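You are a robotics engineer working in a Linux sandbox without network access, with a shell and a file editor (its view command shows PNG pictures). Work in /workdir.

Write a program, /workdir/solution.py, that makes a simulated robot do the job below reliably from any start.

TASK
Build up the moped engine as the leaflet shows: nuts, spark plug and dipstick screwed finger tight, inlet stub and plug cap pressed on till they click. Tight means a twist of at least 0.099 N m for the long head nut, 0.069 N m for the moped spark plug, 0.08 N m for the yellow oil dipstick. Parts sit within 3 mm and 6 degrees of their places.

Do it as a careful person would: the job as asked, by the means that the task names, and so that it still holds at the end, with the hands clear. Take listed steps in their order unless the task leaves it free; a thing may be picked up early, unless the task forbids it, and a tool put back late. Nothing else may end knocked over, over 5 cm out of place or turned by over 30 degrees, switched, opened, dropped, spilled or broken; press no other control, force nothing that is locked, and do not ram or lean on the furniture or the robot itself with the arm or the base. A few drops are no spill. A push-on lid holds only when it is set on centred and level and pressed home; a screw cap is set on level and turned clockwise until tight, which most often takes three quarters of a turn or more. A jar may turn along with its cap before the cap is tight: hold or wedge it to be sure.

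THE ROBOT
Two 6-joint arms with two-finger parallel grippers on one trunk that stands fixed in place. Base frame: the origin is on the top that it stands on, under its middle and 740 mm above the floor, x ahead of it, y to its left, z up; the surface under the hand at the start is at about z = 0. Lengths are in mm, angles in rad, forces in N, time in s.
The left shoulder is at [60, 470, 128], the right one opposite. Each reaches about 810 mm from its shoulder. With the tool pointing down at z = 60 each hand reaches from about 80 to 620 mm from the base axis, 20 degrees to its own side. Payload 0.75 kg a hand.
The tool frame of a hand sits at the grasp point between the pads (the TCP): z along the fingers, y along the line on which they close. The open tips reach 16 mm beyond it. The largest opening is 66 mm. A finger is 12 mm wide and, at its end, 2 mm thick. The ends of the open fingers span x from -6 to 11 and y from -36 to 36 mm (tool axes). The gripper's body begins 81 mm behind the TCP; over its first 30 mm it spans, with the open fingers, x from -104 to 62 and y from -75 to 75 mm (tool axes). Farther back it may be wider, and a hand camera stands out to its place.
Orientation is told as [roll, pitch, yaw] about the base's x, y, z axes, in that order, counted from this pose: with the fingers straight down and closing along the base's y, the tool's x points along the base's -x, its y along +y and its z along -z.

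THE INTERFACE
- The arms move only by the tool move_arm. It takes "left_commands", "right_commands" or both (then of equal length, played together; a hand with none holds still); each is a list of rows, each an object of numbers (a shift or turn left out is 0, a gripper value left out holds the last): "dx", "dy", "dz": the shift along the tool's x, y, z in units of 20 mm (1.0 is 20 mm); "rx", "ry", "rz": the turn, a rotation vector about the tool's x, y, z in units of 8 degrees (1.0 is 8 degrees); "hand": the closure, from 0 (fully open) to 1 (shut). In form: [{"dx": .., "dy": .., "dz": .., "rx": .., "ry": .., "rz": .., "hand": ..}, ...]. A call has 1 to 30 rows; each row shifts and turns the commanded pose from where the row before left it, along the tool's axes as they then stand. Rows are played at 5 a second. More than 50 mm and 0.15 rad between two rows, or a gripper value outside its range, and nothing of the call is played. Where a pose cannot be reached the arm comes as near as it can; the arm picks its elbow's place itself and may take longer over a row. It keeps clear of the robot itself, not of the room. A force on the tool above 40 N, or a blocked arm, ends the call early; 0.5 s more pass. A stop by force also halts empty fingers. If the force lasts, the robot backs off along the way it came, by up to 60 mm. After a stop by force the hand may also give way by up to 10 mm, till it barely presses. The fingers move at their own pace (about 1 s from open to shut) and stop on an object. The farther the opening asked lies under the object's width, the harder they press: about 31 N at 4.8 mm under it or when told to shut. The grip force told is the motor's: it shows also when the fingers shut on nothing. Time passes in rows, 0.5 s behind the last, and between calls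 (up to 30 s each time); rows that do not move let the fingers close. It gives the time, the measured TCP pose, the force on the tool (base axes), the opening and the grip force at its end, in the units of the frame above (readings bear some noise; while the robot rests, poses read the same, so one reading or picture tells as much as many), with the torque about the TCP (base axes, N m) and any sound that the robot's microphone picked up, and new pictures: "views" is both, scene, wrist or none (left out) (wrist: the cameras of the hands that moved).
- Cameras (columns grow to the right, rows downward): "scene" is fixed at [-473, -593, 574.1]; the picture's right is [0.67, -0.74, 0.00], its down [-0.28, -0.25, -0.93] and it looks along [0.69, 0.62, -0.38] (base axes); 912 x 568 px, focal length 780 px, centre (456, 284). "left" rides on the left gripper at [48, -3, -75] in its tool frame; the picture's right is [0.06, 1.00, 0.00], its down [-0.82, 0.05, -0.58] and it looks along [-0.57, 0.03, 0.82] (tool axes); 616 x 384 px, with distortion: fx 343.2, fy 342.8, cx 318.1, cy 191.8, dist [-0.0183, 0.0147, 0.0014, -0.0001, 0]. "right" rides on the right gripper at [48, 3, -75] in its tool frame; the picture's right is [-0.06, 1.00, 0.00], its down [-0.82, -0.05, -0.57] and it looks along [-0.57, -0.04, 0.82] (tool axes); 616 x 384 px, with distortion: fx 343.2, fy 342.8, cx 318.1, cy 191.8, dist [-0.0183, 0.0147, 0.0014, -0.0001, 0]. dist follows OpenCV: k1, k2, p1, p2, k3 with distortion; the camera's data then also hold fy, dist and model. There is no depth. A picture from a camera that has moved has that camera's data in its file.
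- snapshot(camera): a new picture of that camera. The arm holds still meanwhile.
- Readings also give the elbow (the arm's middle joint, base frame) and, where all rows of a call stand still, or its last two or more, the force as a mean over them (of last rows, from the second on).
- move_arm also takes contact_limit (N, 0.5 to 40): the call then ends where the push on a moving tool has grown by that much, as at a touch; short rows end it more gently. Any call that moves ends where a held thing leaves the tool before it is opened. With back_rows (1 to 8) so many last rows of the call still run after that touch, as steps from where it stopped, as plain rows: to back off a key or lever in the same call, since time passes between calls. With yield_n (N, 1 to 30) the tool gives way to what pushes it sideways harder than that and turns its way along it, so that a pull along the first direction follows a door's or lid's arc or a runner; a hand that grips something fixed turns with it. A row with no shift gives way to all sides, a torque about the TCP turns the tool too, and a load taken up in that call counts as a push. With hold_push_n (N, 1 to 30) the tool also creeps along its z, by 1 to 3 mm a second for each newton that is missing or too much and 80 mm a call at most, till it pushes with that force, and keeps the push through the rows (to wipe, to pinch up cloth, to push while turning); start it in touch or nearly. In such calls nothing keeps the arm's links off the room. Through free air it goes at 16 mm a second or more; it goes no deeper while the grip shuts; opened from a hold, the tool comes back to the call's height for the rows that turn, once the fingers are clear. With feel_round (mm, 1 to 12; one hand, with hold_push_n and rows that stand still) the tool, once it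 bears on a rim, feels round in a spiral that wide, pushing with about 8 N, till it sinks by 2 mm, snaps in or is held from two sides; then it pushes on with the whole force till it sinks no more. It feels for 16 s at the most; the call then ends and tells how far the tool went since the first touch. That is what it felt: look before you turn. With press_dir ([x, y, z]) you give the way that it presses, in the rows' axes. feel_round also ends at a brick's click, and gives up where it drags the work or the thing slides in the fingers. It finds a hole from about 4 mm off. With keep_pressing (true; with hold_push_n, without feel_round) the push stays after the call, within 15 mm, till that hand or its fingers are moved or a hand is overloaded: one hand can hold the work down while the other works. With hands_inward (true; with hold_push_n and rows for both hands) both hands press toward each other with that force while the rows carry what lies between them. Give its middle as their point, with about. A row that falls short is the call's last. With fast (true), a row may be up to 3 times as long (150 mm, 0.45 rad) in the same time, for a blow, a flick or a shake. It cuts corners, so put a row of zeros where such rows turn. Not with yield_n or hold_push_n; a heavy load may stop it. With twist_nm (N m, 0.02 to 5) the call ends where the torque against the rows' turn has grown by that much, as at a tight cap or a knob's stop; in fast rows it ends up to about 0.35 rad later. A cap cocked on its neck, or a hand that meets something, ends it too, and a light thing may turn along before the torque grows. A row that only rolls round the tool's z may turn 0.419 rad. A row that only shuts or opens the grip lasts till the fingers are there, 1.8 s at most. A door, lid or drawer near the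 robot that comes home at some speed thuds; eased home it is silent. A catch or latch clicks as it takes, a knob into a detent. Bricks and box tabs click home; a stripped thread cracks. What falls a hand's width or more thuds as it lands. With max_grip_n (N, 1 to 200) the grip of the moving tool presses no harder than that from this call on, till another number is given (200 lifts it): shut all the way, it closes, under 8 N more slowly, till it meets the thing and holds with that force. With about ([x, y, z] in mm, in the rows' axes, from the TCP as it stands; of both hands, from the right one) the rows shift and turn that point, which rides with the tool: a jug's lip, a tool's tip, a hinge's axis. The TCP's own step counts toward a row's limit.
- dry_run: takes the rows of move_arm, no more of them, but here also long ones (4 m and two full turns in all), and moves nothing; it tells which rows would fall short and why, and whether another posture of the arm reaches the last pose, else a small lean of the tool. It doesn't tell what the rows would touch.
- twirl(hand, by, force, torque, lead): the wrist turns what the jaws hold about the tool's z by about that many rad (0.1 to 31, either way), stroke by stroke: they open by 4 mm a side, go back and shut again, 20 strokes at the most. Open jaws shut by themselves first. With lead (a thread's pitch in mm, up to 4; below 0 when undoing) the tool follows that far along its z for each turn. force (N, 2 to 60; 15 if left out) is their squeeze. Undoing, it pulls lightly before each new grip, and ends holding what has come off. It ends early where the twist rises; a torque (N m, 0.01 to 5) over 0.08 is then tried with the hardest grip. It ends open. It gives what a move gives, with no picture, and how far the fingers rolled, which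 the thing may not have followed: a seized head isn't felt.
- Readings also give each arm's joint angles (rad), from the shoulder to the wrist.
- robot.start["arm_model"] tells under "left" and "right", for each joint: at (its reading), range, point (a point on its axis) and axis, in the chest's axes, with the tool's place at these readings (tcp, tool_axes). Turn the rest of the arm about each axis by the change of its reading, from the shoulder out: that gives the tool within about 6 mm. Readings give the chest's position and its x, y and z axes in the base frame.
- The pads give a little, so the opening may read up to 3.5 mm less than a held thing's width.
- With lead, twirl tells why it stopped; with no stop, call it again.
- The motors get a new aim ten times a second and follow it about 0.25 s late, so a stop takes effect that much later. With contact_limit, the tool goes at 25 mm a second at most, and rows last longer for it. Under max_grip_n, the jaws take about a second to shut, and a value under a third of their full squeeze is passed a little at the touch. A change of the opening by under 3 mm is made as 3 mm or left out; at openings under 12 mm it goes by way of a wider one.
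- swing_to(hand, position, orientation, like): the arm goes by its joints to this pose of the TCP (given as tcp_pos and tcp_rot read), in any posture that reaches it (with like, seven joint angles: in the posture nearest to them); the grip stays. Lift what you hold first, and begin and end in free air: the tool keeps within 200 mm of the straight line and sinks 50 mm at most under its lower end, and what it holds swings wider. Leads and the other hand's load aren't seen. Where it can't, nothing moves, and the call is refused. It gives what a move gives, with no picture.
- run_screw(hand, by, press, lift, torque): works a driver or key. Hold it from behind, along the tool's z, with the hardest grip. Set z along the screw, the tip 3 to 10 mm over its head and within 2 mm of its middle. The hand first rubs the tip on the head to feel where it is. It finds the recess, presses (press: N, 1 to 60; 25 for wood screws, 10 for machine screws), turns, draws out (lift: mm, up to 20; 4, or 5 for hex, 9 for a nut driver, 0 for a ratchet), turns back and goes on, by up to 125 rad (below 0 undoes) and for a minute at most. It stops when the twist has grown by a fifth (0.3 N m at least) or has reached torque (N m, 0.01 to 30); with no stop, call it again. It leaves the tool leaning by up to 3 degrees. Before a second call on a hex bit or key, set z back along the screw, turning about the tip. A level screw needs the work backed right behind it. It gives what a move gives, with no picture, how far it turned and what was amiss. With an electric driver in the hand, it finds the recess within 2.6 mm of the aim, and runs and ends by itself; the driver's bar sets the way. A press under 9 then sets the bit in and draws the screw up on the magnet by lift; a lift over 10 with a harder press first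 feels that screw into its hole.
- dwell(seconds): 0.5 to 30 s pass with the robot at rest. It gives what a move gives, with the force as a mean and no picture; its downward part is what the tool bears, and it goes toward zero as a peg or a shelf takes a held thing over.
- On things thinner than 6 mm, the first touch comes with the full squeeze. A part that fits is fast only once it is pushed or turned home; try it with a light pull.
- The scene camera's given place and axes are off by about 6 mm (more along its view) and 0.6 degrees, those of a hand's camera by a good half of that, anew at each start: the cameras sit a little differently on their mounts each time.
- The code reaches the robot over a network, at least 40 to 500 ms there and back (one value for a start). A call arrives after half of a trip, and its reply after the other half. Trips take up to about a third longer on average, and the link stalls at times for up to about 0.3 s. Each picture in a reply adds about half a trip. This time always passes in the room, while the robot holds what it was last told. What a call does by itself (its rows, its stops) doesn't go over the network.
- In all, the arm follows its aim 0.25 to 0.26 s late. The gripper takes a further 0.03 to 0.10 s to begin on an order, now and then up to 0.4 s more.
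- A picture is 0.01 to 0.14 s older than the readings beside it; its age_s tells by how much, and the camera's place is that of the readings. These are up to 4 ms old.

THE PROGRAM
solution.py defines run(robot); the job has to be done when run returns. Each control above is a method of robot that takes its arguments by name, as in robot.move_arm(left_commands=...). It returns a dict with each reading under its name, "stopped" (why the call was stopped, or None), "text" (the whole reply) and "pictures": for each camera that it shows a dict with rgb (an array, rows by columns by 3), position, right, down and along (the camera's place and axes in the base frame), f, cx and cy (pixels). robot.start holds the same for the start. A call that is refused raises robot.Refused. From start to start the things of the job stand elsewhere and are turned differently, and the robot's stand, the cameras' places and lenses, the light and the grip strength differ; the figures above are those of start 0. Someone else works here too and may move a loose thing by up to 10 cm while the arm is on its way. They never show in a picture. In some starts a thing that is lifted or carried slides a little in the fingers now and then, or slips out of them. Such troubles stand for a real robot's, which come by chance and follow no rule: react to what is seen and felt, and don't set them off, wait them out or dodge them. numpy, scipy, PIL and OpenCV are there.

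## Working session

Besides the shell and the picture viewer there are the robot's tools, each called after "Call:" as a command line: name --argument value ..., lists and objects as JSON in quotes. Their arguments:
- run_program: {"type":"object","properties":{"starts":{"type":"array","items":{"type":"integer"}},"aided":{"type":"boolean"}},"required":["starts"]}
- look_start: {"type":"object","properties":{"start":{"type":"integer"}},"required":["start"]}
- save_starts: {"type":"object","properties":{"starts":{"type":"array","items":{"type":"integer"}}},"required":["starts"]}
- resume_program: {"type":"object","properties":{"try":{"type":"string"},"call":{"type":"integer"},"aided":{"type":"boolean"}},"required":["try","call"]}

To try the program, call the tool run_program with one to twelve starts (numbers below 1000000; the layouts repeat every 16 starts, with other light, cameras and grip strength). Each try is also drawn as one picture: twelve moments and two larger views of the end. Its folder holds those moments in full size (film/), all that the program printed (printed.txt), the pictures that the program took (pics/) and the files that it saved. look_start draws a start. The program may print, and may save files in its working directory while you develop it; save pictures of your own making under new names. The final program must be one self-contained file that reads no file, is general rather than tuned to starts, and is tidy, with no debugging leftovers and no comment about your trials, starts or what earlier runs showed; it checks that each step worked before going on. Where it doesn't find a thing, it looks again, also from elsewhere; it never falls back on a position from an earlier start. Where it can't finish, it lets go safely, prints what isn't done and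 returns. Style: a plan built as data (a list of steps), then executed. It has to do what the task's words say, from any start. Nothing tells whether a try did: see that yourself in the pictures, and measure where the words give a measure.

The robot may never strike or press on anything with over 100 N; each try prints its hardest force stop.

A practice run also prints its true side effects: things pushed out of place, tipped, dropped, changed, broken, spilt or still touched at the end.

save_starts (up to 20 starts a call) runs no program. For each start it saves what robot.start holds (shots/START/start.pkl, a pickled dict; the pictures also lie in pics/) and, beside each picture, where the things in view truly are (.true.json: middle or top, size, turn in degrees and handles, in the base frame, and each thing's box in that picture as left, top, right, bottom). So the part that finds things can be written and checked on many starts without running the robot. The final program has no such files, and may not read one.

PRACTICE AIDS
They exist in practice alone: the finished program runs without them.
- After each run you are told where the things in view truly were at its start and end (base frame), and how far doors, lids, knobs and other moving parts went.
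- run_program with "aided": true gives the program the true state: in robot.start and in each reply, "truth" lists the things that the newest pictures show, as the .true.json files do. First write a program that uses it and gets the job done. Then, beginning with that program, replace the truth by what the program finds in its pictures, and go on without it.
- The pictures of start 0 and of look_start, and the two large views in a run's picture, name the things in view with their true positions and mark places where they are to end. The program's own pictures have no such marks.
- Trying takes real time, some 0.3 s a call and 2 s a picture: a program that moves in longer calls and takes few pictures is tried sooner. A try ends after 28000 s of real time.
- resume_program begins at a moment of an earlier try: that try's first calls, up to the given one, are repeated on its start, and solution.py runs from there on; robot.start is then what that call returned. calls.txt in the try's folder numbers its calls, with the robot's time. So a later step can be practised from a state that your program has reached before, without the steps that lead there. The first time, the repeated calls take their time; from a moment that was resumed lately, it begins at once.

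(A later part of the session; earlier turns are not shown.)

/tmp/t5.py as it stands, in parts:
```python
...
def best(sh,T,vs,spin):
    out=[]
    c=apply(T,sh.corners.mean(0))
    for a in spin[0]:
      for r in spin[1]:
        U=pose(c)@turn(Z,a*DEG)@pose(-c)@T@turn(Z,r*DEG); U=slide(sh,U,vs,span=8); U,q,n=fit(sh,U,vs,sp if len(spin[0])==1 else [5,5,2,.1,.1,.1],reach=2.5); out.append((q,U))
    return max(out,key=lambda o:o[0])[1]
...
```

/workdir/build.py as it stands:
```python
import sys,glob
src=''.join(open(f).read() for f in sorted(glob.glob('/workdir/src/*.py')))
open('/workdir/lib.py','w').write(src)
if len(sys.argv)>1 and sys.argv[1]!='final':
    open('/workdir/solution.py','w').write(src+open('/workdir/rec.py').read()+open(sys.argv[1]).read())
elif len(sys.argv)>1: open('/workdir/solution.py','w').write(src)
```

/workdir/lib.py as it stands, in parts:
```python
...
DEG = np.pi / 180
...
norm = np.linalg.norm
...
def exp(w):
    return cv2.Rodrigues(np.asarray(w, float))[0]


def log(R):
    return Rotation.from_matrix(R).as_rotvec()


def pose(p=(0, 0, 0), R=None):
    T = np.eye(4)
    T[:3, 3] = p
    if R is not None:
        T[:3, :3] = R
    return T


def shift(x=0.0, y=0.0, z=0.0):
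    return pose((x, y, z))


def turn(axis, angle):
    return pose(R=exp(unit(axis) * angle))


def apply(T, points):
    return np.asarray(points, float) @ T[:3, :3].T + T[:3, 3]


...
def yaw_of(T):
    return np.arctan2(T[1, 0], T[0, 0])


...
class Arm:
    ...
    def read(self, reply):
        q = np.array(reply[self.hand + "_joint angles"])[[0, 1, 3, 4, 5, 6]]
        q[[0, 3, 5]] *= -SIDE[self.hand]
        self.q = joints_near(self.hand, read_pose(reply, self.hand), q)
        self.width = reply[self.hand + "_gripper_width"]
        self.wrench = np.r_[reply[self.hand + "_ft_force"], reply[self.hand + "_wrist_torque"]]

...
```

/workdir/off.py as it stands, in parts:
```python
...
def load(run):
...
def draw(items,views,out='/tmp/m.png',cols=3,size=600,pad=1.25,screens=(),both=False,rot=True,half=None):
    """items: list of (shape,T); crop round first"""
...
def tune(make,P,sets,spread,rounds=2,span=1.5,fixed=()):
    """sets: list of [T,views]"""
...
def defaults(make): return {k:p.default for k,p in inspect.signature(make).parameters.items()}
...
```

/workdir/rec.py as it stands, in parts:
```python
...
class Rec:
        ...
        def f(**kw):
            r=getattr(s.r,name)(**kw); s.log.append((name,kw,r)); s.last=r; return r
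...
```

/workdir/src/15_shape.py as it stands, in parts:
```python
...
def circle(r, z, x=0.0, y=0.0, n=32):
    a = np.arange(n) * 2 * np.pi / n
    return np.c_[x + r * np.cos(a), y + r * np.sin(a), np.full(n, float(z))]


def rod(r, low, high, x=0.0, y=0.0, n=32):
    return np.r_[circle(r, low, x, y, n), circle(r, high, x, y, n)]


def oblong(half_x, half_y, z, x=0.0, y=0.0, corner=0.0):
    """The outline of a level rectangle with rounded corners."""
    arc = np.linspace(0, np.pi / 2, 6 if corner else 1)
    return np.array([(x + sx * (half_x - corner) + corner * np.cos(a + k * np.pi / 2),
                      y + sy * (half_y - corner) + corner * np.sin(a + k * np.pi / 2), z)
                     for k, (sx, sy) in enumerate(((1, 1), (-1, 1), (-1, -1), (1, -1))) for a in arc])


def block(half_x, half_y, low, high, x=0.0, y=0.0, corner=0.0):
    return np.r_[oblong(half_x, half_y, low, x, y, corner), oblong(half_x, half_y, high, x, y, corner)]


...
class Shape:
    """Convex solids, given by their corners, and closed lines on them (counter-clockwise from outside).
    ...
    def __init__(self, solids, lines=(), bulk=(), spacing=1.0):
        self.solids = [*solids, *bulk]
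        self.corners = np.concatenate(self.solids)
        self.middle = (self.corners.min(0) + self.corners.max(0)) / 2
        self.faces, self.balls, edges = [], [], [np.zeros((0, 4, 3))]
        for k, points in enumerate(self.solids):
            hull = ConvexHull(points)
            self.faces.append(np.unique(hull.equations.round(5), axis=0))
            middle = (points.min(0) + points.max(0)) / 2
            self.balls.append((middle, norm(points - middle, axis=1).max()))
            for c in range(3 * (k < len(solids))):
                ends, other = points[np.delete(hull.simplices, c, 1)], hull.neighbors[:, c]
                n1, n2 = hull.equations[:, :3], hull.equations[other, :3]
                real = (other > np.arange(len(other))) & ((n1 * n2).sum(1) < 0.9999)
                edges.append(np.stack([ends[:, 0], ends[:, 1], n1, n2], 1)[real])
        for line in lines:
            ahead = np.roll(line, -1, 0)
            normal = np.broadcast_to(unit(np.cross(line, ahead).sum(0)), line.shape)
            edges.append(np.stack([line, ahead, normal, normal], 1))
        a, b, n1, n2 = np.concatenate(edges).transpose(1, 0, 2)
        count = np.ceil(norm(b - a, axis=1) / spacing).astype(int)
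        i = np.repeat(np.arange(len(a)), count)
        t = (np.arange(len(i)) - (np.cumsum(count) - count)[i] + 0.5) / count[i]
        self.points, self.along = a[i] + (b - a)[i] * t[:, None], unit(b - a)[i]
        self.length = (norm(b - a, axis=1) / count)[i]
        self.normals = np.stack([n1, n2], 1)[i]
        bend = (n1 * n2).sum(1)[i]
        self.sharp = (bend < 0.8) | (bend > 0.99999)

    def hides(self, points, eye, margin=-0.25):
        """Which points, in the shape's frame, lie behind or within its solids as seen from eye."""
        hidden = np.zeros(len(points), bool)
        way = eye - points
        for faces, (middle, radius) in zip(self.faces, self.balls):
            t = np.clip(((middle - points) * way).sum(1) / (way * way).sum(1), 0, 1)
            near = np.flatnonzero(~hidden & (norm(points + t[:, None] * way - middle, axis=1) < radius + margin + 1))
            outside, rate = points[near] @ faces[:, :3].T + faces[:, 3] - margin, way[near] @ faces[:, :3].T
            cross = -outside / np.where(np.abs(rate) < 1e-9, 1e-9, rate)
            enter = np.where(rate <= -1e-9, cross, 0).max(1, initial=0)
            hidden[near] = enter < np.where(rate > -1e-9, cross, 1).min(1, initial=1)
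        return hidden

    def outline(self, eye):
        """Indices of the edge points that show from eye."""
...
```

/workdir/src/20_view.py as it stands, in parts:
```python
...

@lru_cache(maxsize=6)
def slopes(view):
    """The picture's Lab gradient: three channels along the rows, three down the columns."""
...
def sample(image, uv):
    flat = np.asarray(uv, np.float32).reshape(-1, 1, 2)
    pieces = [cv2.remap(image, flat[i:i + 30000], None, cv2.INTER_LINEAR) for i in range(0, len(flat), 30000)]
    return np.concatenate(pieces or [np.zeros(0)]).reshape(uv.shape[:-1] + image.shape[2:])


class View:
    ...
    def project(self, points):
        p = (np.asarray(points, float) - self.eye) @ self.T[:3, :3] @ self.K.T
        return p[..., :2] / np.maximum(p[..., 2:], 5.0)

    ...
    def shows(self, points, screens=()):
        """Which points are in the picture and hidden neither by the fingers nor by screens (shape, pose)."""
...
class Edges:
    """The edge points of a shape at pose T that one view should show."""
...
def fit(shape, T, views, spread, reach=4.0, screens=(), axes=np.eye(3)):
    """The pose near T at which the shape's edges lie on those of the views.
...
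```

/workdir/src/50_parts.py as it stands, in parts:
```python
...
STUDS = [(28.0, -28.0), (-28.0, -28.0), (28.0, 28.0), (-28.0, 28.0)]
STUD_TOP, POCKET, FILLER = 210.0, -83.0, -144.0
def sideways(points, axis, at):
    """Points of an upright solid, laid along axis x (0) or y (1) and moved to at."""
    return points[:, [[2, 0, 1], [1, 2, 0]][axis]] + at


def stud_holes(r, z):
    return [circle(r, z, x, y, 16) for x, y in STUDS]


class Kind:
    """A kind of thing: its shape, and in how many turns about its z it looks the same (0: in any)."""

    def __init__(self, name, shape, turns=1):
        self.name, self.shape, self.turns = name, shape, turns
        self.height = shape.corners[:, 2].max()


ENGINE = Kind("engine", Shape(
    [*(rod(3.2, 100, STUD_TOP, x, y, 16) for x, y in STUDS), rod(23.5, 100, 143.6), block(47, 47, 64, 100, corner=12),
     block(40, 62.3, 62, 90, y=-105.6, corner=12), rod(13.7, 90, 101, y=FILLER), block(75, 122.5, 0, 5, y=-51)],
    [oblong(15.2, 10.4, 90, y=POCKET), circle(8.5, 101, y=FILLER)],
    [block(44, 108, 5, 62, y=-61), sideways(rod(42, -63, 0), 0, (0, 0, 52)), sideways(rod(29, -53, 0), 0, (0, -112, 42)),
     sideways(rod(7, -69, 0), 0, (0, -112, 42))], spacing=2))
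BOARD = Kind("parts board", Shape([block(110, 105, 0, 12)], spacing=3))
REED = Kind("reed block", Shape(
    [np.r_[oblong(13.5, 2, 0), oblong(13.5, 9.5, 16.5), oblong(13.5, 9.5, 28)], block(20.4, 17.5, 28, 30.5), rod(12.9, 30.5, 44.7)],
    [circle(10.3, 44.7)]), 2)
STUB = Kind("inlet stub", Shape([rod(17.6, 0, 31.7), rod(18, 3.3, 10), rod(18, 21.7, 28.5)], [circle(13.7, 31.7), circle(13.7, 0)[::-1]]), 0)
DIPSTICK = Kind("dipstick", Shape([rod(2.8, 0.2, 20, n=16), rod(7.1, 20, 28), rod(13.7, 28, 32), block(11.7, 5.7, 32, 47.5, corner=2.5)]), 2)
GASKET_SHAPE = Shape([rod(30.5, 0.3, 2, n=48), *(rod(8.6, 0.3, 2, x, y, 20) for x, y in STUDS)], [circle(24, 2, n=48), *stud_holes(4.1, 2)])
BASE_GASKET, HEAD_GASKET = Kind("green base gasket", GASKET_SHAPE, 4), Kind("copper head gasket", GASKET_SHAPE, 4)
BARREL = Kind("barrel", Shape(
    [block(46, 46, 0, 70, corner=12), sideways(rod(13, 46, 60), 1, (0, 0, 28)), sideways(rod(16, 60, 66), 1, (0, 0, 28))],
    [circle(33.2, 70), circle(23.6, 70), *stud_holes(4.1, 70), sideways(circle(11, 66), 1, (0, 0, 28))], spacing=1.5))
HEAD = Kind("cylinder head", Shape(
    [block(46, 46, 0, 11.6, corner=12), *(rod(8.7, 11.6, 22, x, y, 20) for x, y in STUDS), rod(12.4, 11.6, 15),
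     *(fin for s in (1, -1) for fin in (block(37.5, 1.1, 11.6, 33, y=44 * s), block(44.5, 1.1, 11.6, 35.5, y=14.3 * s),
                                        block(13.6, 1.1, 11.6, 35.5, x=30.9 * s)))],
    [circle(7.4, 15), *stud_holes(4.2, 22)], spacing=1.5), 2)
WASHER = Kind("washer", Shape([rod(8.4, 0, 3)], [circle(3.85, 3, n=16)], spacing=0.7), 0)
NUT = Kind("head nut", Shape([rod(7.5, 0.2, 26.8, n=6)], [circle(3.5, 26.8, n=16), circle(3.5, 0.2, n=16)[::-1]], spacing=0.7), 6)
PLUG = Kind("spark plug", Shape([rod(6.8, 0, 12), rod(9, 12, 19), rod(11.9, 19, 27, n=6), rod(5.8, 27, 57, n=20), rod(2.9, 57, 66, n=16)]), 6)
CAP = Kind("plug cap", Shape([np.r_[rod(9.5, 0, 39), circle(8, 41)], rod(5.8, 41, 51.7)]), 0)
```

View /tmp/m.png

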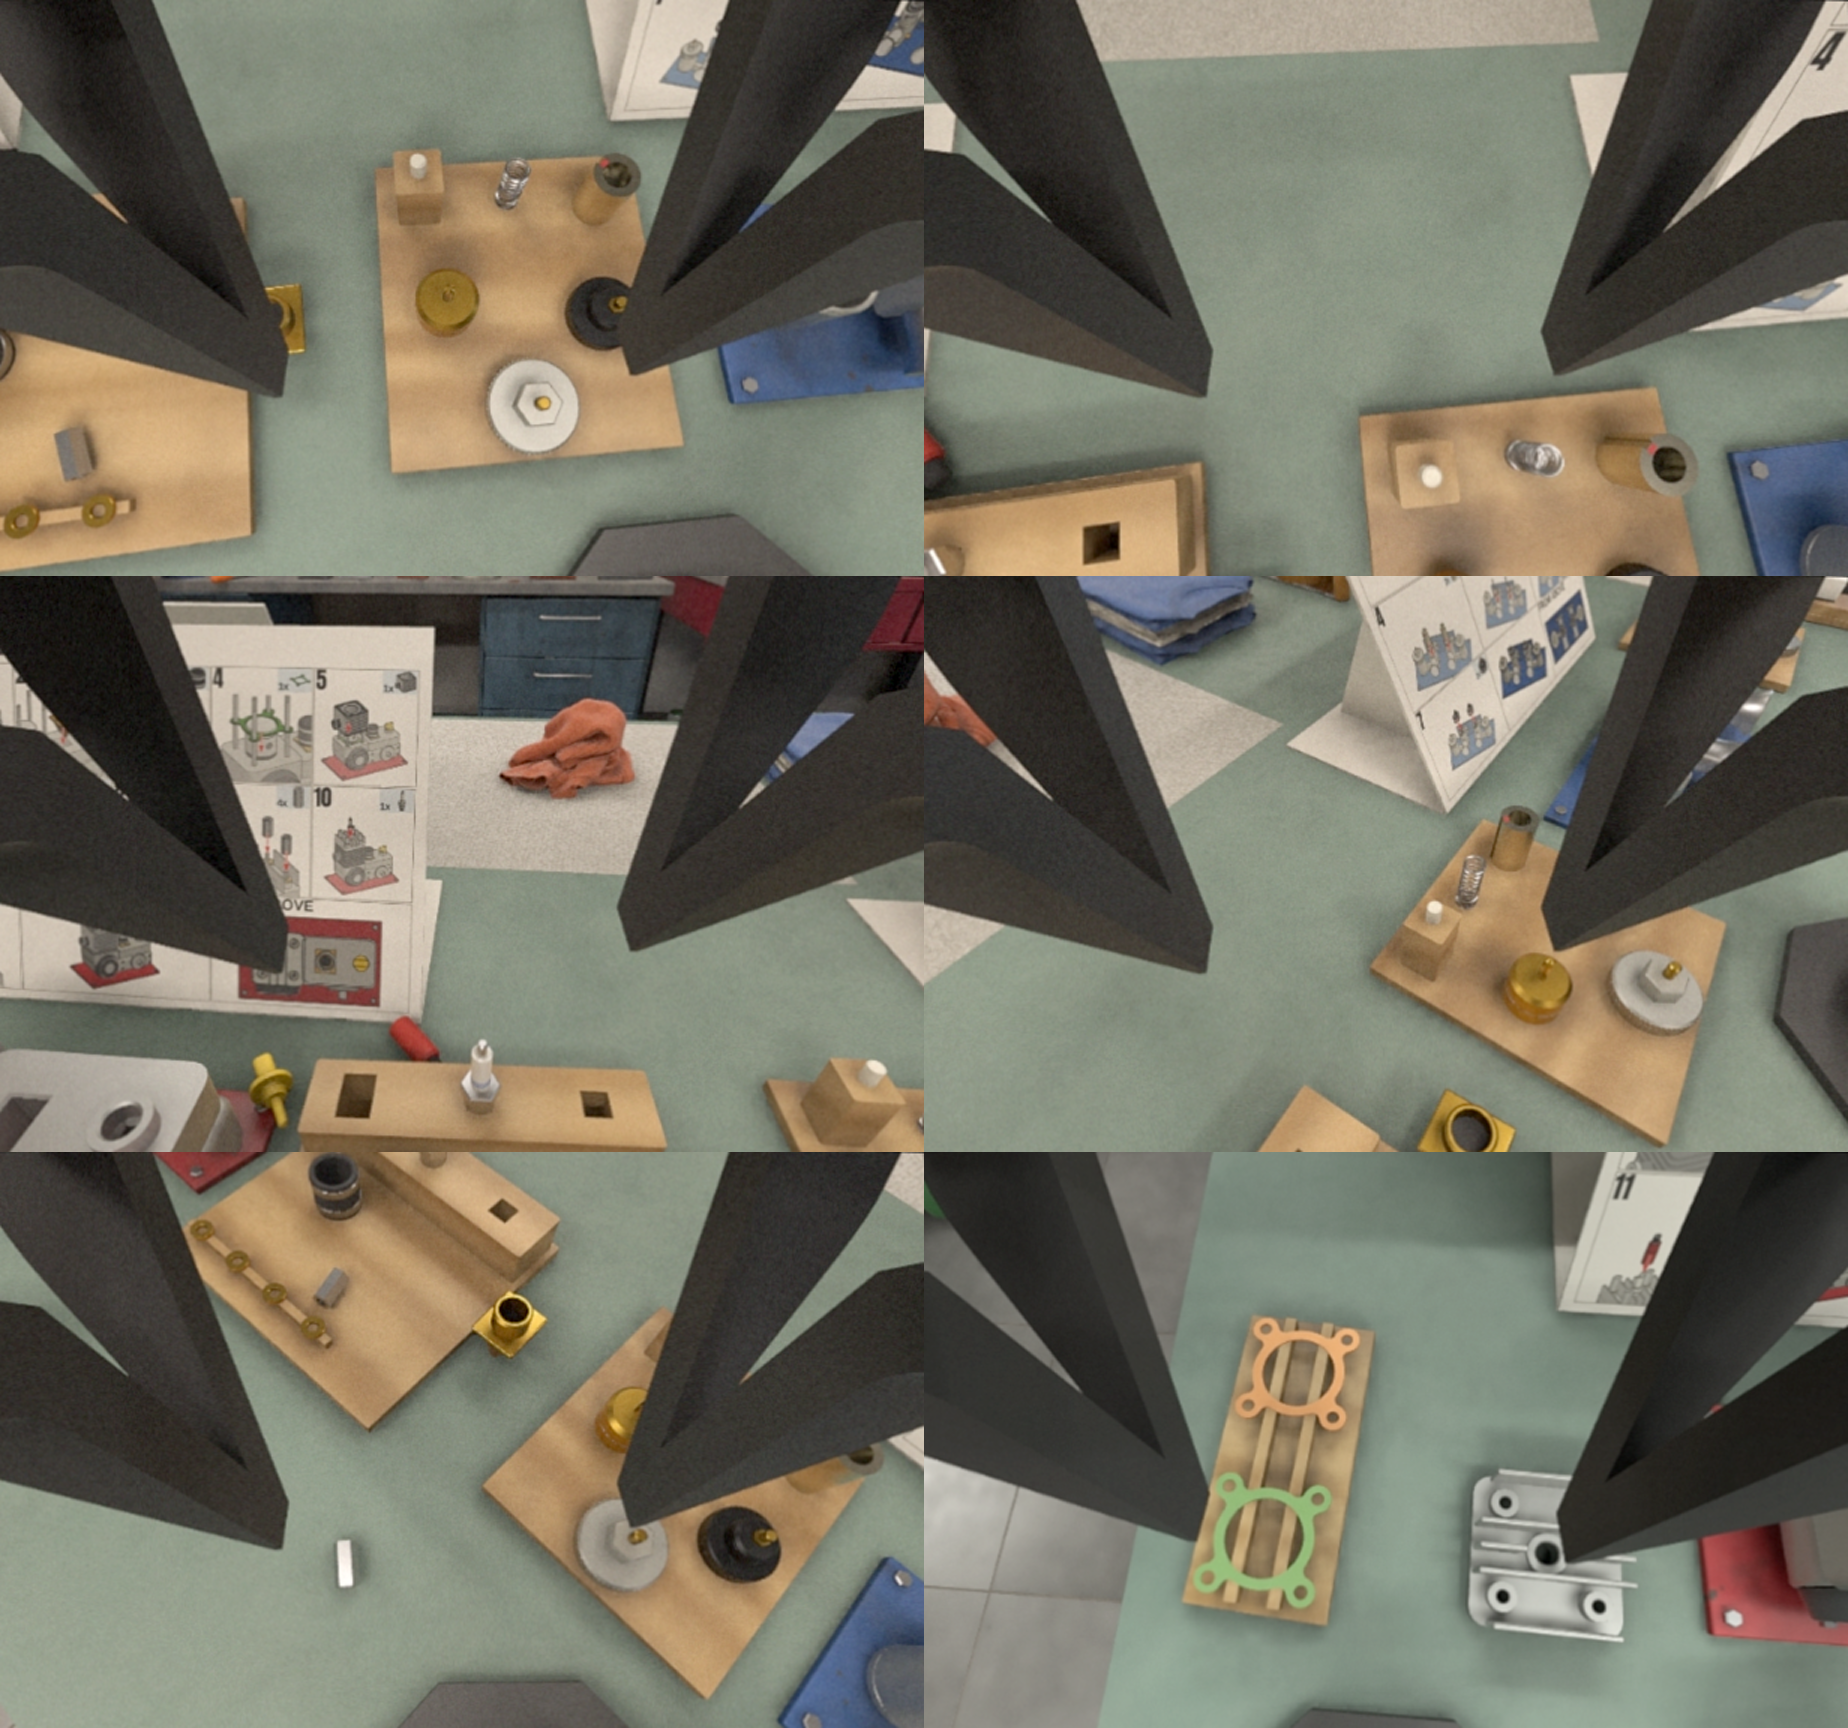

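```bash
cd /workdir; python3 - <<'E'
import re
s=open('src/15_shape.py').read()
s=s.replace("""        self.middle = (self.corners.min(0) + self.corners.max(0)) / 2
        self.faces,""","""        self.middle = (self.corners.min(0) + self.corners.max(0)) / 2
        self.radius = norm(self.corners - self.middle, axis=1).max()
        self.faces,""")
s=s.replace("""        hidden = np.zeros(len(points), bool)
        way = eye - points
        for faces, (middle, radius) in zip(self.faces, self.balls):
            t = np.clip(((middle - points) * way).sum(1) / (way * way).sum(1), 0, 1)
            near = np.flatnonzero(~hidden & (norm(points + t[:, None] * way - middle, axis=1) < radius + margin + 1))
""","""        hidden = np.zeros(len(points), bool)
        way = eye - points

        def pass_near(middle, radius):
            t = np.clip(((middle - points) * way).sum(1) / (way * way).sum(1), 0, 1)
            return np.flatnonzero(~hidden & (norm(points + t[:, None] * way - middle, axis=1) < radius + margin + 1))

        if not len(pass_near(self.middle, self.radius)):
            return hidden
        for faces, ball in zip(self.faces, self.balls):
            near = pass_near(*ball)
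""")
open('src/15_shape.py','w').write(s)
s=open('src/20_view.py').read()
s=s.replace("@lru_cache(maxsize=6)\ndef slopes","@lru_cache(maxsize=8)\ndef slopes")
open('src/20_view.py','w').write(s)

s=open('src/50_parts.py').read()
a=s.index('class Kind:')
s=s[:a]+'''class Kind:
    """A kind of thing.

    turns tells in how many turns about its z it looks the same (0: in any). rests are the ways that it
    may lie, as degrees of tilt and of spin, and floors the heights that it may lie at. patch is the solid
    that has its colour, where not all have.
    """

    def __init__(self, name, colour, shape, turns=1, rests=((0, 0),), floors=(0, 12), patch=None, swing=180):
        self.name, self.colour, self.shape, self.turns = name, colour, shape, turns
        self.rests, self.floors, self.swing = rests, floors, swing * DEG
        self.patches = shape.solids if patch is None else [shape.solids[patch]]
        self.height = shape.corners[:, 2].max()


def leaflet(x, left, right):
    return np.array([(x + back, y, z) for back, z in ((0, 0), (150, 255), (200, 0)) for y in (left, right)])


ENGINE = Kind("engine", "red", Shape(
    [block(75, 122.5, 0, 5, y=-51), *(rod(3.2, 100, STUD_TOP, x, y, 16) for x, y in STUDS), rod(23.5, 100, 143.6),
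     block(47, 47, 64, 100, corner=12), block(40, 62.3, 62, 90, y=-105.6, corner=12), rod(13.7, 90, 101, y=FILLER)],
    [oblong(15.2, 10.4, 90, y=POCKET), circle(8.5, 101, y=FILLER)],
    [block(44, 108, 5, 62, y=-61), sideways(rod(42, -63, 0), 0, (0, 0, 52)), sideways(rod(29, -53, 0), 0, (0, -112, 42)),
     sideways(rod(7, -69, 0), 0, (0, -112, 42)), leaflet(141, 162, -264)], spacing=2), floors=(0,), patch=0, swing=20)
BOARD = Kind("parts board", "wood", Shape(
    [block(106, 110, 0, 12), block(26, 103, 12, 42, x=78), block(3.5, 74, 12, 20, x=-80, y=29)], spacing=3),
    floors=(0,), patch=0, swing=20)
OTHER_BOARD = Kind("other board", "wood", Shape([block(100, 90, 0, 12)], spacing=3), floors=(0,), patch=0, swing=20)
RACK = Kind("gasket rack", "wood", Shape(
    [block(100, 44, 0, 12), block(96, 3.5, 12, 24, y=13), block(96, 3.5, 12, 24, y=-13)], spacing=3), 2, floors=(0,), patch=0)
REED = Kind("reed block", "yellow", Shape(
    [np.r_[oblong(13.5, 2, 0), oblong(13.5, 9.5, 16.5), oblong(13.5, 9.5, 28)], block(20.4, 17.5, 28, 30.5), rod(12.9, 30.5, 44.7)],
    [circle(10.3, 44.7)]), 2, [(0, 0), (64, 0), (108, 0), (76, 90), (118, 90), (180, 0)])
STUB = Kind("inlet stub", "grey", Shape(
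    [rod(17.6, 0, 31.7), rod(18, 3.3, 10), rod(18, 21.7, 28.5)], [circle(13.7, 31.7), circle(13.7, 0)[::-1]]),
    0, [(0, 0), (20, 0), (90, 0)])
DIPSTICK = Kind("dipstick", "yellow", Shape(
    [rod(2.8, 0.2, 20, n=16), rod(7.1, 20, 28), rod(13.7, 28, 32), block(11.7, 5.7, 32, 47.5, corner=2.5)]),
    2, [(97, 90), (117, 0), (69, 0), (69, 90), (180, 0)])
GASKET = Shape([rod(30.5, 0.3, 2, n=48), *(rod(8.6, 0.3, 2, x, y, 20) for x, y in STUDS)],
               [circle(24, 2, n=48), *stud_holes(4.1, 2)])
BASE_GASKET = Kind("green base gasket", "green", GASKET, 4, floors=(0, 24))
HEAD_GASKET = Kind("copper head gasket", "copper", GASKET, 4, floors=(0, 24))
BARREL = Kind("barrel", "grey", Shape(
    [block(46, 46, 0, 70, corner=12), sideways(rod(13, 46, 60), 1, (0, 0, 28)), sideways(rod(16, 60, 66), 1, (0, 0, 28))],
    [circle(33.2, 70), circle(23.6, 70), *stud_holes(4.1, 70), sideways(circle(11, 66), 1, (0, 0, 28))], spacing=1.5), floors=(0,))
HEAD = Kind("cylinder head", "grey", Shape(
    [block(46, 46, 0, 11.6, corner=12), *(rod(8.7, 11.6, 22, x, y, 20) for x, y in STUDS), rod(12.4, 11.6, 15),
     *(fin for s in (1, -1) for fin in (block(37.5, 1.1, 11.6, 33, y=44 * s), block(44.5, 1.1, 11.6, 35.5, y=14.3 * s),
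                                        block(13.6, 1.1, 11.6, 35.5, x=30.9 * s)))],
    [circle(7.4, 15), *stud_holes(4.2, 22)], spacing=1.5), 2, floors=(0,))
WASHER = Kind("washer", "yellow", Shape([rod(8.4, 0, 3)], [circle(3.85, 3, n=16)], spacing=0.7), 0, floors=(0, 12, 20))
NUT = Kind("head nut", "grey", Shape(
    [rod(7.5, 0.2, 26.8, n=6)], [circle(3.5, 26.8, n=16), circle(3.5, 0.2, n=16)[::-1]], spacing=0.7),
    6, [(90, 0), (65, 0), (0, 0)])
PLUG = Kind("spark plug", "grey", Shape(
    [rod(6.8, 0, 12), rod(9, 12, 19), rod(11.9, 19, 27, n=6), rod(5.8, 27, 57, n=20), rod(2.9, 57, 66, n=16)]),
    6, [(0, 0), (100, 0)], floors=(0, 12, 30))
CAP = Kind("plug cap", "red", Shape([np.r_[rod(9.5, 0, 39), circle(8, 41)], rod(5.8, 41, 51.7)]), 0, [(90, 0), (0, 0)], patch=0)
'''
open('src/50_parts.py','w').write(s)
E
cat > src/55_find.py <<'E'


# ----------------------------------------------------------- finding things

# Colours as the logs of red over green and of blue over green.
TINTS = [("table", -0.15, -0.06), ("grey", 0, 0), ("wood", 0.1, -0.2), ("wood", 0.2, -0.3), ("wood", 0.28, -0.48),
         ("copper", 0.36, -0.37), ("red", 0.6, 0), ("red", 1.1, 0), ("green", -0.22, -0.42), ("yellow", 0.22, -0.75),
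         ("yellow", 0.2, -1.3), ("blue", -0.2, 0.25)]
CELL = 2.0
WORK_AREA = (-20, 580), (-640, 640)


class Thing:
    def __init__(self, kind, T):
        self.kind, self.T, self.mounted = kind, T, False

    @property
    def middle(self):
        return apply(self.T, self.kind.shape.middle)


def screens_of(things):
    return [(thing.kind.shape, thing.T) for thing in things]


def balance_colours(arm, views):
    """Finds the gains that free an arm's camera of its colour cast, from the bare table before the robot."""
    table = np.mgrid[40:200:4, -330:330:4, 0:1].reshape(3, -1).T
    colours = np.concatenate([sample(v.rgb, v.project(table[v.shows(table)])).reshape(-1, 3) for v in views if v.arm is arm])
    tints = np.log((colours[:, ::2] + 1.0) / (colours[:, 1:2] + 1.0))
    red, blue = np.exp(np.array([-0.165, -0.065]) - np.median(tints, axis=0))
    arm.gains = np.float32([red, 1, blue])


@lru_cache(maxsize=48)
def tint_map(view):
    """For each pixel the index of the nearest of TINTS."""
    r, g, b = cv2.split(np.log(cv2.GaussianBlur(view.rgb.astype(np.float32), (0, 0), 0.8) * view.arm.gains + 8))
    return np.argmin([(r - g - u) ** 2 + (b - g - v) ** 2 for _, u, v in TINTS], axis=0).astype(np.uint8)


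def colour_mask(view, colour):
    return np.float32([name == colour for name, _, _ in TINTS])[tint_map(view)]


def silhouette(view, solids, T, into, value):
    for solid in solids:
        points = apply(T, solid)
        cv2.fillConvexPoly(into, cv2.convexHull(view.project(points).clip(-3e3, 3e3).round().astype(np.int32)), value)
    return into


class Votes:
    """Level maps of the share of the views that see a colour, leaving out what known things hide."""

    def __init__(self, colour, views, things, area):
        self.views, self.pictures, self.maps = views, [], {}
        self.x, self.y = np.meshgrid(*(np.arange(*span, CELL, dtype=np.float32) for span in area))
        for view in views:
            free = view.free.astype(np.float32)
            for thing in things:
                silhouette(view, [s for s in thing.kind.shape.solids if s[:, 2].max() > 24], thing.T, free, 0)
            self.pictures.append(np.dstack([colour_mask(view, colour) * free, free]).astype(np.uint8) * 255)

    def at(self, z):
        z = round(z / 4) * 4
        if z not in self.maps:
            total = np.zeros(self.x.shape + (2,), np.float32)
            for view, picture in zip(self.views, self.pictures):
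                H = view.K @ view.T[:3, :3].T @ np.c_[X * CELL, Y * CELL, (self.x[0, 0], self.y[0, 0], z) - view.eye]
                seen = cv2.warpPerspective(picture, H, self.x.shape[::-1], flags=cv2.WARP_INVERSE_MAP | cv2.INTER_LINEAR)
                dx, dy, dz = self.x - np.float32(view.eye[0]), self.y - np.float32(view.eye[1]), float(z - view.eye[2])
                ahead = dx * float(view.T[0, 2]) + dy * float(view.T[1, 2]) + dz * float(view.T[2, 2]) > 20
                total += seen * (ahead * (330 ** 2 / (dx * dx + dy * dy + dz * dz + 200 ** 2)) ** 2 / 255)[..., None]
            self.maps[z] = total[..., 0] / (total[..., 1] + 0.1)
        return self.maps[z]


def attitudes(kind):
    """The ways that a kind of thing may lie, each with the middle of its coloured part at the origin."""
    patch = np.concatenate(kind.patches)
    middle = (patch.min(0) + patch.max(0)) / 2
    step = min(20 * DEG, 6 / norm(patch - middle, axis=1).max())
    for tilt, spin in kind.rests:
        period = 2 * np.pi if tilt % 180 else 2 * np.pi / kind.turns if kind.turns else step / 2
        yaws = np.linspace(-period / 2, period / 2, int(period / step) + 1, endpoint=False)
        for yaw in yaws[np.abs(yaws) <= kind.swing]:
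            yield turn(Z, yaw) @ turn(X, tilt * DEG) @ turn(Z, spin * DEG) @ pose(-middle)


def stencil(kind, A):
    """A filter that answers to the outline, from above, of a thing in this attitude."""
    outlines = [apply(A, solid)[:, :2] / CELL for solid in kind.patches]
    half = int(np.abs(np.concatenate(outlines)).max()) + 5
    inside = np.zeros((2 * half + 1,) * 2, np.uint8)
    for outline in outlines:
        cv2.fillConvexPoly(inside, cv2.convexHull(((outline + half) * 16).astype(np.int32)), 1, shift=4)
    disc = cv2.getStructuringElement(cv2.MORPH_ELLIPSE, (9, 9))
    inner, outer = inside - cv2.erode(inside, disc), cv2.dilate(inside, disc) - inside
    return np.float32(inner / inner.sum() - outer / outer.sum())


def best_views(point, views, screens, count=6):
    """The views that show the place best."""
    probes = point + 6 * np.array([X, -X, Y, -Y, Z])
    worth = [view.shows(probes, screens).mean() / norm(view.eye - point) for view in views]
    return [views[i] for i in np.argsort(worth)[::-1][:count] if worth[i] > 1 / 1500]


def slide(shape, T, views, span, screens=()):
    """The level shift of T, by up to span, at which the shape's edges fall on the most contrast."""
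    steps = np.linspace(-span, span, 2 * int(span / 1.6) + 1)
    shifts = np.stack(np.meshgrid(steps, steps, 0.0), -1).reshape(-1, 3)
    score, total = np.zeros(len(shifts)), 1.0
    for view in views:
        edges = Edges(shape, T, view, screens)
        some = slice(None, None, len(edges.uv) // 70 + 1)
        contrast = view.contrast(view.project(edges.points[some] + shifts[:, None]), edges.across[some])
        score += contrast / (contrast + 2.5) @ edges.pixels[some] * some.step
        total += edges.pixels.sum()
    return score.max() / total, pose(shifts[score.argmax()]) @ T


def colour_share(kind, T, views, screens):
    """How much more of the kind's colour the views show on the thing than round about it."""
    sums = np.zeros((2, 2))
    for view in views:
        edges = Edges(kind.shape, T, view, screens)
        own, mask = silhouette(view, kind.patches, T, np.zeros(view.free.shape, np.float32), 1), colour_mask(view, kind.colour)
        for side in (2.5, -2.5):
            uv = edges.uv + side * edges.across
            inside, coloured = sample(own, uv), sample(mask, uv)
            sums += [[inside @ coloured, inside.sum()], [(1 - inside) @ coloured, (1 - inside).sum()]]
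    return np.dot((1, -0.5), sums[:, 0] / (sums[:, 1] + 1))


def find(kind, views, things, area=WORK_AREA, places=4):
    """Where the views may show a thing of this kind besides the known things: (merit, pose), the best first."""
    votes, screens, guesses = Votes(kind.colour, views, things, area), screens_of(things), []
    for A in attitudes(kind):
        lowest, kernel = apply(A, kind.shape.corners)[:, 2].min(), stencil(kind, A)
        for floor in kind.floors:
            answer = cv2.filter2D(votes.at(floor - lowest), -1, kernel)
            peaks = np.flatnonzero((answer == cv2.dilate(answer, np.ones((9, 9)))) & (answer > 0.12))
            guesses += [(answer.flat[i], shift(votes.x.flat[i], votes.y.flat[i], floor - lowest), A)
                        for i in peaks[np.argsort(-answer.flat[peaks])[:2 * places]]]
    guesses.sort(key=lambda guess: -guess[0])
    size = norm(np.ptp(np.concatenate(kind.patches), axis=0)) / 2
    found = []
    while guesses and len(found) < places:
        strongest, place = guesses[0][0], guesses[0][1][:3, 3]
        here = [norm(P[:2, 3] - place[:2]) < min(size, 30) for _, P, _ in guesses]
        poses = [P @ A for (answer, P, A), near in zip(guesses, here) if near and answer > 0.6 * strongest][:80]
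        guesses = [guess for guess, near in zip(guesses, here) if not near]
        seen_by = best_views(place + Z * kind.height / 2 * (size > 40), views, screens)
        slid = sorted((slide(kind.shape, T, seen_by[:4], min(4 + size / 8, 13), screens) for T in poses), key=lambda s: -s[0])
        lean = 0.25 if size < 40 else 0.02
        fits = [fit(kind.shape, T, seen_by, (5, 5, 20 * lean + 1, lean, lean, 0.2), 3, screens) for _, T in slid[:4]]
        T, quality, _ = max(fits, key=lambda f: f[1])
        found.append((quality * colour_share(kind, T, seen_by, screens), T, quality, strongest))
    return sorted(found, key=lambda f: -f[0])
E
python3 build.py; cat > an11.py <<'E'
from off import *
import sys,time
RUNS=[f'011_start{i}' for i in range(8)]+[f'012_start{i}' for i in range(8,16)]
def views_of(k):
    V=list(load(RUNS[k])[0].values())
    for a in {v.arm for v in V}: balance_colours(a,V)
    return V
def show(r): return ' | '.join(f"{m:.2f}(q{q:.2f} a{s:.2f}) {T[0,3]:.0f},{T[1,3]:.0f},{T[2,3]:.1f} y{yaw_of(T)/DEG:.0f} t{np.arccos(min(T[2,2],1))/DEG:.0f}" for m,T,q,s in r)
if __name__=='__main__':
  for k in map(int,sys.argv[1:]):
    V=views_of(k); things=[]
    print('layout',k,[a.gains for a in {v.arm for v in V}])
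    for kind,n in ((ENGINE,1),(BOARD,1),(OTHER_BOARD,1),(RACK,1),(BARREL,1),(HEAD,1),(BASE_GASKET,1),(HEAD_GASKET,1),(CAP,1),(REED,1),(DIPSTICK,1),(STUB,1),(PLUG,1),(WASHER,4),(NUT,4)):
        t=time.time(); r=find(kind,V,things,places=n+2); print(f'{kind.name[:12]:12} {time.time()-t:.1f}s',show(r))
        things+=[Thing(kind,x[1]) for x in r[:n]]
E
python3 an11.py 14
```

```text
layout 14 [array([0.99, 1.  , 1.07], dtype=float32), array([0.92, 1.  , 1.1 ], dtype=float32)]
engine       4.0s 0.09(q0.70 a0.50) 299,201,0.6 y-1 t0 | 0.05(q0.22 a0.22) 299,296,0.4 y-0 t1 | 0.04(q0.33 a0.27) 298,146,0.6 y-1 t0
parts board  1.7s 0.44(q0.56 a0.66) 280,-113,-1.5 y2 t1 | 0.34(q0.45 a0.35) 308,-418,-3.0 y-1 t0 | 0.15(q0.30 a0.34) 308,-378,-2.4 y-1 t0
other board  1.0s 0.77(q0.86 a0.77) 302,-398,-3.1 y-1 t0 | 0.58(q0.70 a0.38) 275,-133,-0.9 y2 t1 | 0.54(q0.66 a0.37) 274,-93,-1.3 y1 t1
gasket rack  1.8s 0.55(q0.73 a0.50) 319,542,1.7 y-5 t1 | 0.27(q0.39 a0.54) 303,-353,-2.3 y-1 t0 | 0.26(q0.34 a0.49) 301,-443,-2.1 y-1 t1
barrel       4.2s 0.69(q0.77 a0.52) 102,242,0.3 y10 t0 | 0.14(q0.27 a0.51) 281,380,-0.4 y126 t0 | 0.06(q0.12 a0.41) 52,392,-0.0 y-140 t0
cylinder hea 2.7s 0.59(q0.68 a0.68) 266,373,0.4 y88 t1 | 0.15(q0.29 a0.29) 465,-531,-0.1 y-2 t0 | 0.06(q0.12 a0.33) 79,408,0.0 y-0 t0
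green base g 1.7s 0.53(q0.76 a0.72) 264,547,24.6 y-5 t0 | 0.04(q0.24 a0.17) 236,550,24.0 y5 t0 | 0.00(q0.33 a0.18) 272,532,-0.3 y6 t0
copper head  1.5s 0.53(q0.75 a0.70) 374,537,24.6 y-5 t1 | 0.05(q0.29 a0.18) 375,520,23.8 y-8 t0 | 0.00(q0.86 a0.18) 341,548,-0.3 y-16 t0
plug cap     2.2s 0.60(q0.83 a0.81) 431,-50,8.8 y-48 t89 | 0.27(q0.42 a0.51) 318,264,17.9 y89 t96 | 0.20(q0.38 a0.58) 277,263,5.1 y89 t92
reed block   7.7s 0.60(q0.73 a0.73) 298,-244,-3.4 y3 t1 | 0.21(q0.38 a0.53) 342,16,16.5 y-115 t83 | 0.18(q0.37 a0.63) 300,-331,39.4 y1 t106
dipstick     7.0s 0.70(q0.76 a0.68) 343,9,21.0 y-73 t88 | 0.22(q0.40 a0.49) 300,-348,58.1 y29 t178 | 0.13(q0.40 a0.28) 199,-95,20.0 y58 t100
inlet stub   3.2s 0.21(q0.35 a0.51) 222,644,30.0 y90 t93 | 0.15(q0.43 a0.67) 287,-442,12.6 y-109 t21 | 0.06(q0.16 a0.52) 205,652,31.5 y-2 t97
spark plug   2.3s 0.19(q0.38 a0.51) -4,-35,13.0 y-19 t3 | 0.14(q0.27 a0.50) 46,-11,46.1 y-158 t103 | 0.11(q0.20 a0.60) 222,633,26.7 y-91 t95
washer       1.8s 0.65(q0.82 a0.71) 199,-67,18.7 y-5 t1 | 0.62(q0.85 a0.61) 201,-147,18.8 y-6 t2 | 0.61(q0.82 a0.68) 199,-107,18.8 y-5 t2 | 0.57(q0.83 a0.62) 198,-27,19.3 y-5 t1 | 0.20(q0.37 a0.36) 291,-338,20.5 y-5 t5 | 0.12(q0.46 a0.48) 352,9,19.9 y-5 t5
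head nut     3.5s 0.65(q0.79 a0.69) 348,133,12.9 y59 t85 | 0.37(q0.70 a0.54) 99,-291,4.2 y141 t88 | 0.28(q0.60 a0.55) 150,99,4.5 y-24 t87 | 0.24(q0.32 a0.63) 185,638,17.0 y-74 t60 | 0.20(q0.35 a0.64) 194,637,18.5 y90 t92 | 0.18(q0.34 a0.57) 0,-41,11.7 y13 t5
```

```bash
cd /workdir; cat > /tmp/a.py <<'E'
from an11 import *
V=views_of(14)
pal=np.array([{'table':(90,140,110),'grey':(255,255,255),'wood':(160,120,70),'copper':(255,130,60),'red':(220,0,0),'green':(0,255,0),'yellow':(255,255,0),'blue':(0,0,255)}[n] for n,_,_ in TINTS],np.uint8)
t=[]
for k in (14,17,20):
    v=V[k]; t.append(np.hstack([(255*(v.rgb/255.)**.75).astype(np.uint8)[::-1,::-1],pal[tint_map(v)][::-1,::-1]]))
cv2.imwrite('/tmp/m.png',cv2.resize(np.vstack(t),None,fx=1.25,fy=1.25)[:,:,::-1])
E
python3 /tmp/a.py
```

```text
(no output)
```

View /tmp/m.png

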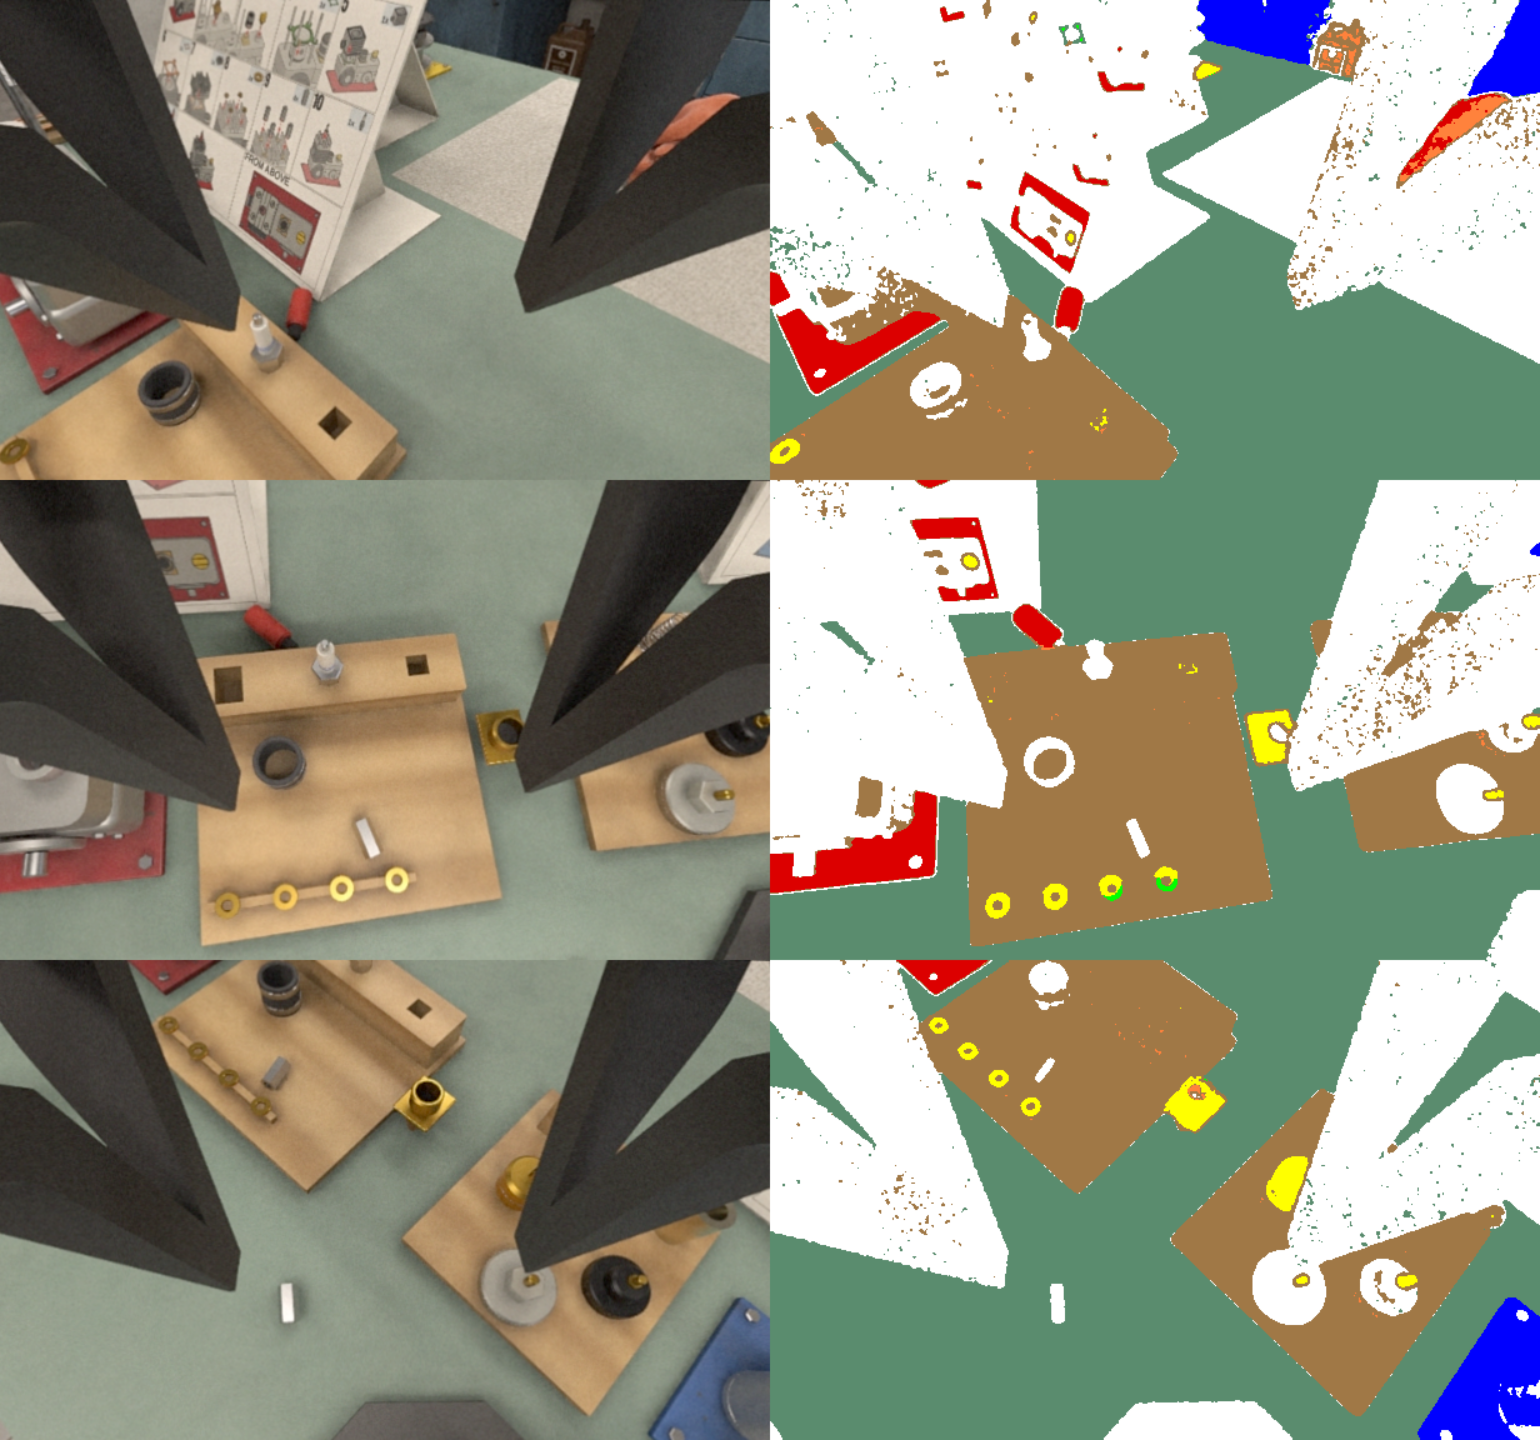

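```bash
cd /workdir; cat > /tmp/a.py <<'E'
from an11 import *
def board(hx=106,hy=110,top=12,rx=26,ry=103,r0=78,rtop=42,ry0=0,lx=-80,lh=3.5,ly=74,ly0=29,ltop=20,p0=70,px=14,py=11,s0=-70,sh=9):
    return Shape([block(hx,hy,0,top),block(rx,ry,top,rtop,x=r0,y=ry0),block(lh,ly,top,ltop,x=lx,y=ly0)],[oblong(px,py,rtop,x=r0,y=p0),oblong(sh,sh,rtop,x=r0,y=s0)],spacing=3)
def rack(hx=100,hy=44,top=12,lx=96,lh=3.5,ly=13,ltop=24):
    return Shape([block(hx,hy,0,top),block(lx,lh,top,ltop,y=ly),block(lx,lh,top,ltop,y=-ly)],spacing=3)
def other(hx=100,hy=90,top=12): return Shape([block(hx,hy,0,top)],spacing=3)
V=views_of(14); V2=views_of(9)
for kind,make in ((BOARD,board),(RACK,rack),(OTHER_BOARD,other)):
    sets=[]
    for v in (V,V2):
        T=find(kind,v,[],places=2)[0][1]; sets.append([T,best_views(T[:3,3],v,[],7)])
    P=tune(make,defaults(make),sets,(5,5,3,.02,.02,.05),rounds=4,span=7)
    if kind is BOARD: draw([(make(**P),sets[0][0])],sets[0][1][:6],size=560,pad=1.05)
E
python3 /tmp/a.py
```

```text
pose [ 279.99 -113.22   -1.15] yaw 1.5 z [-0.01 -0.    1.  ] q 0.72 9068
pose [ 298.27 -141.46   -0.68] yaw 0.2 z [-0.01 -0.    1.  ] q 0.73 9945
{'hx': 104.95, 'hy': 109.53, 'top': 12.7, 'rx': 23.78, 'ry': 104.75, 'r0': 76.13, 'rtop': 42.0, 'ry0': 0.0, 'lx': -80.35, 'lh': 3.15, 'ly': 62.92, 'ly0': 28.42, 'ltop': 20.58, 'p0': 74.9, 'px': 14.12, 'py': 10.3, 's0': -70.0, 'sh': 8.3}
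pose [319.02 542.19   0.56] yaw -5.0 z [ 0.   -0.02  1.  ] q 0.77 1906
pose [350.84 517.16  -0.59] yaw -6.5 z [ 0. -0.  1.] q 0.73 4706
{'hx': 100.0, 'hy': 44.7, 'top': 11.65, 'lx': 94.6, 'lh': 3.5, 'ly': 13.0, 'ltop': 24.0}
pose [ 301.96 -397.9    -1.79] yaw -0.6 z [-0.  0.  1.] q 0.8 1864
pose [ 298.41 -395.99    0.46] yaw 0.2 z [-0.    0.01  1.  ] q 0.78 1670
{'hx': 99.65, 'hy': 89.53, 'top': 11.53}
```

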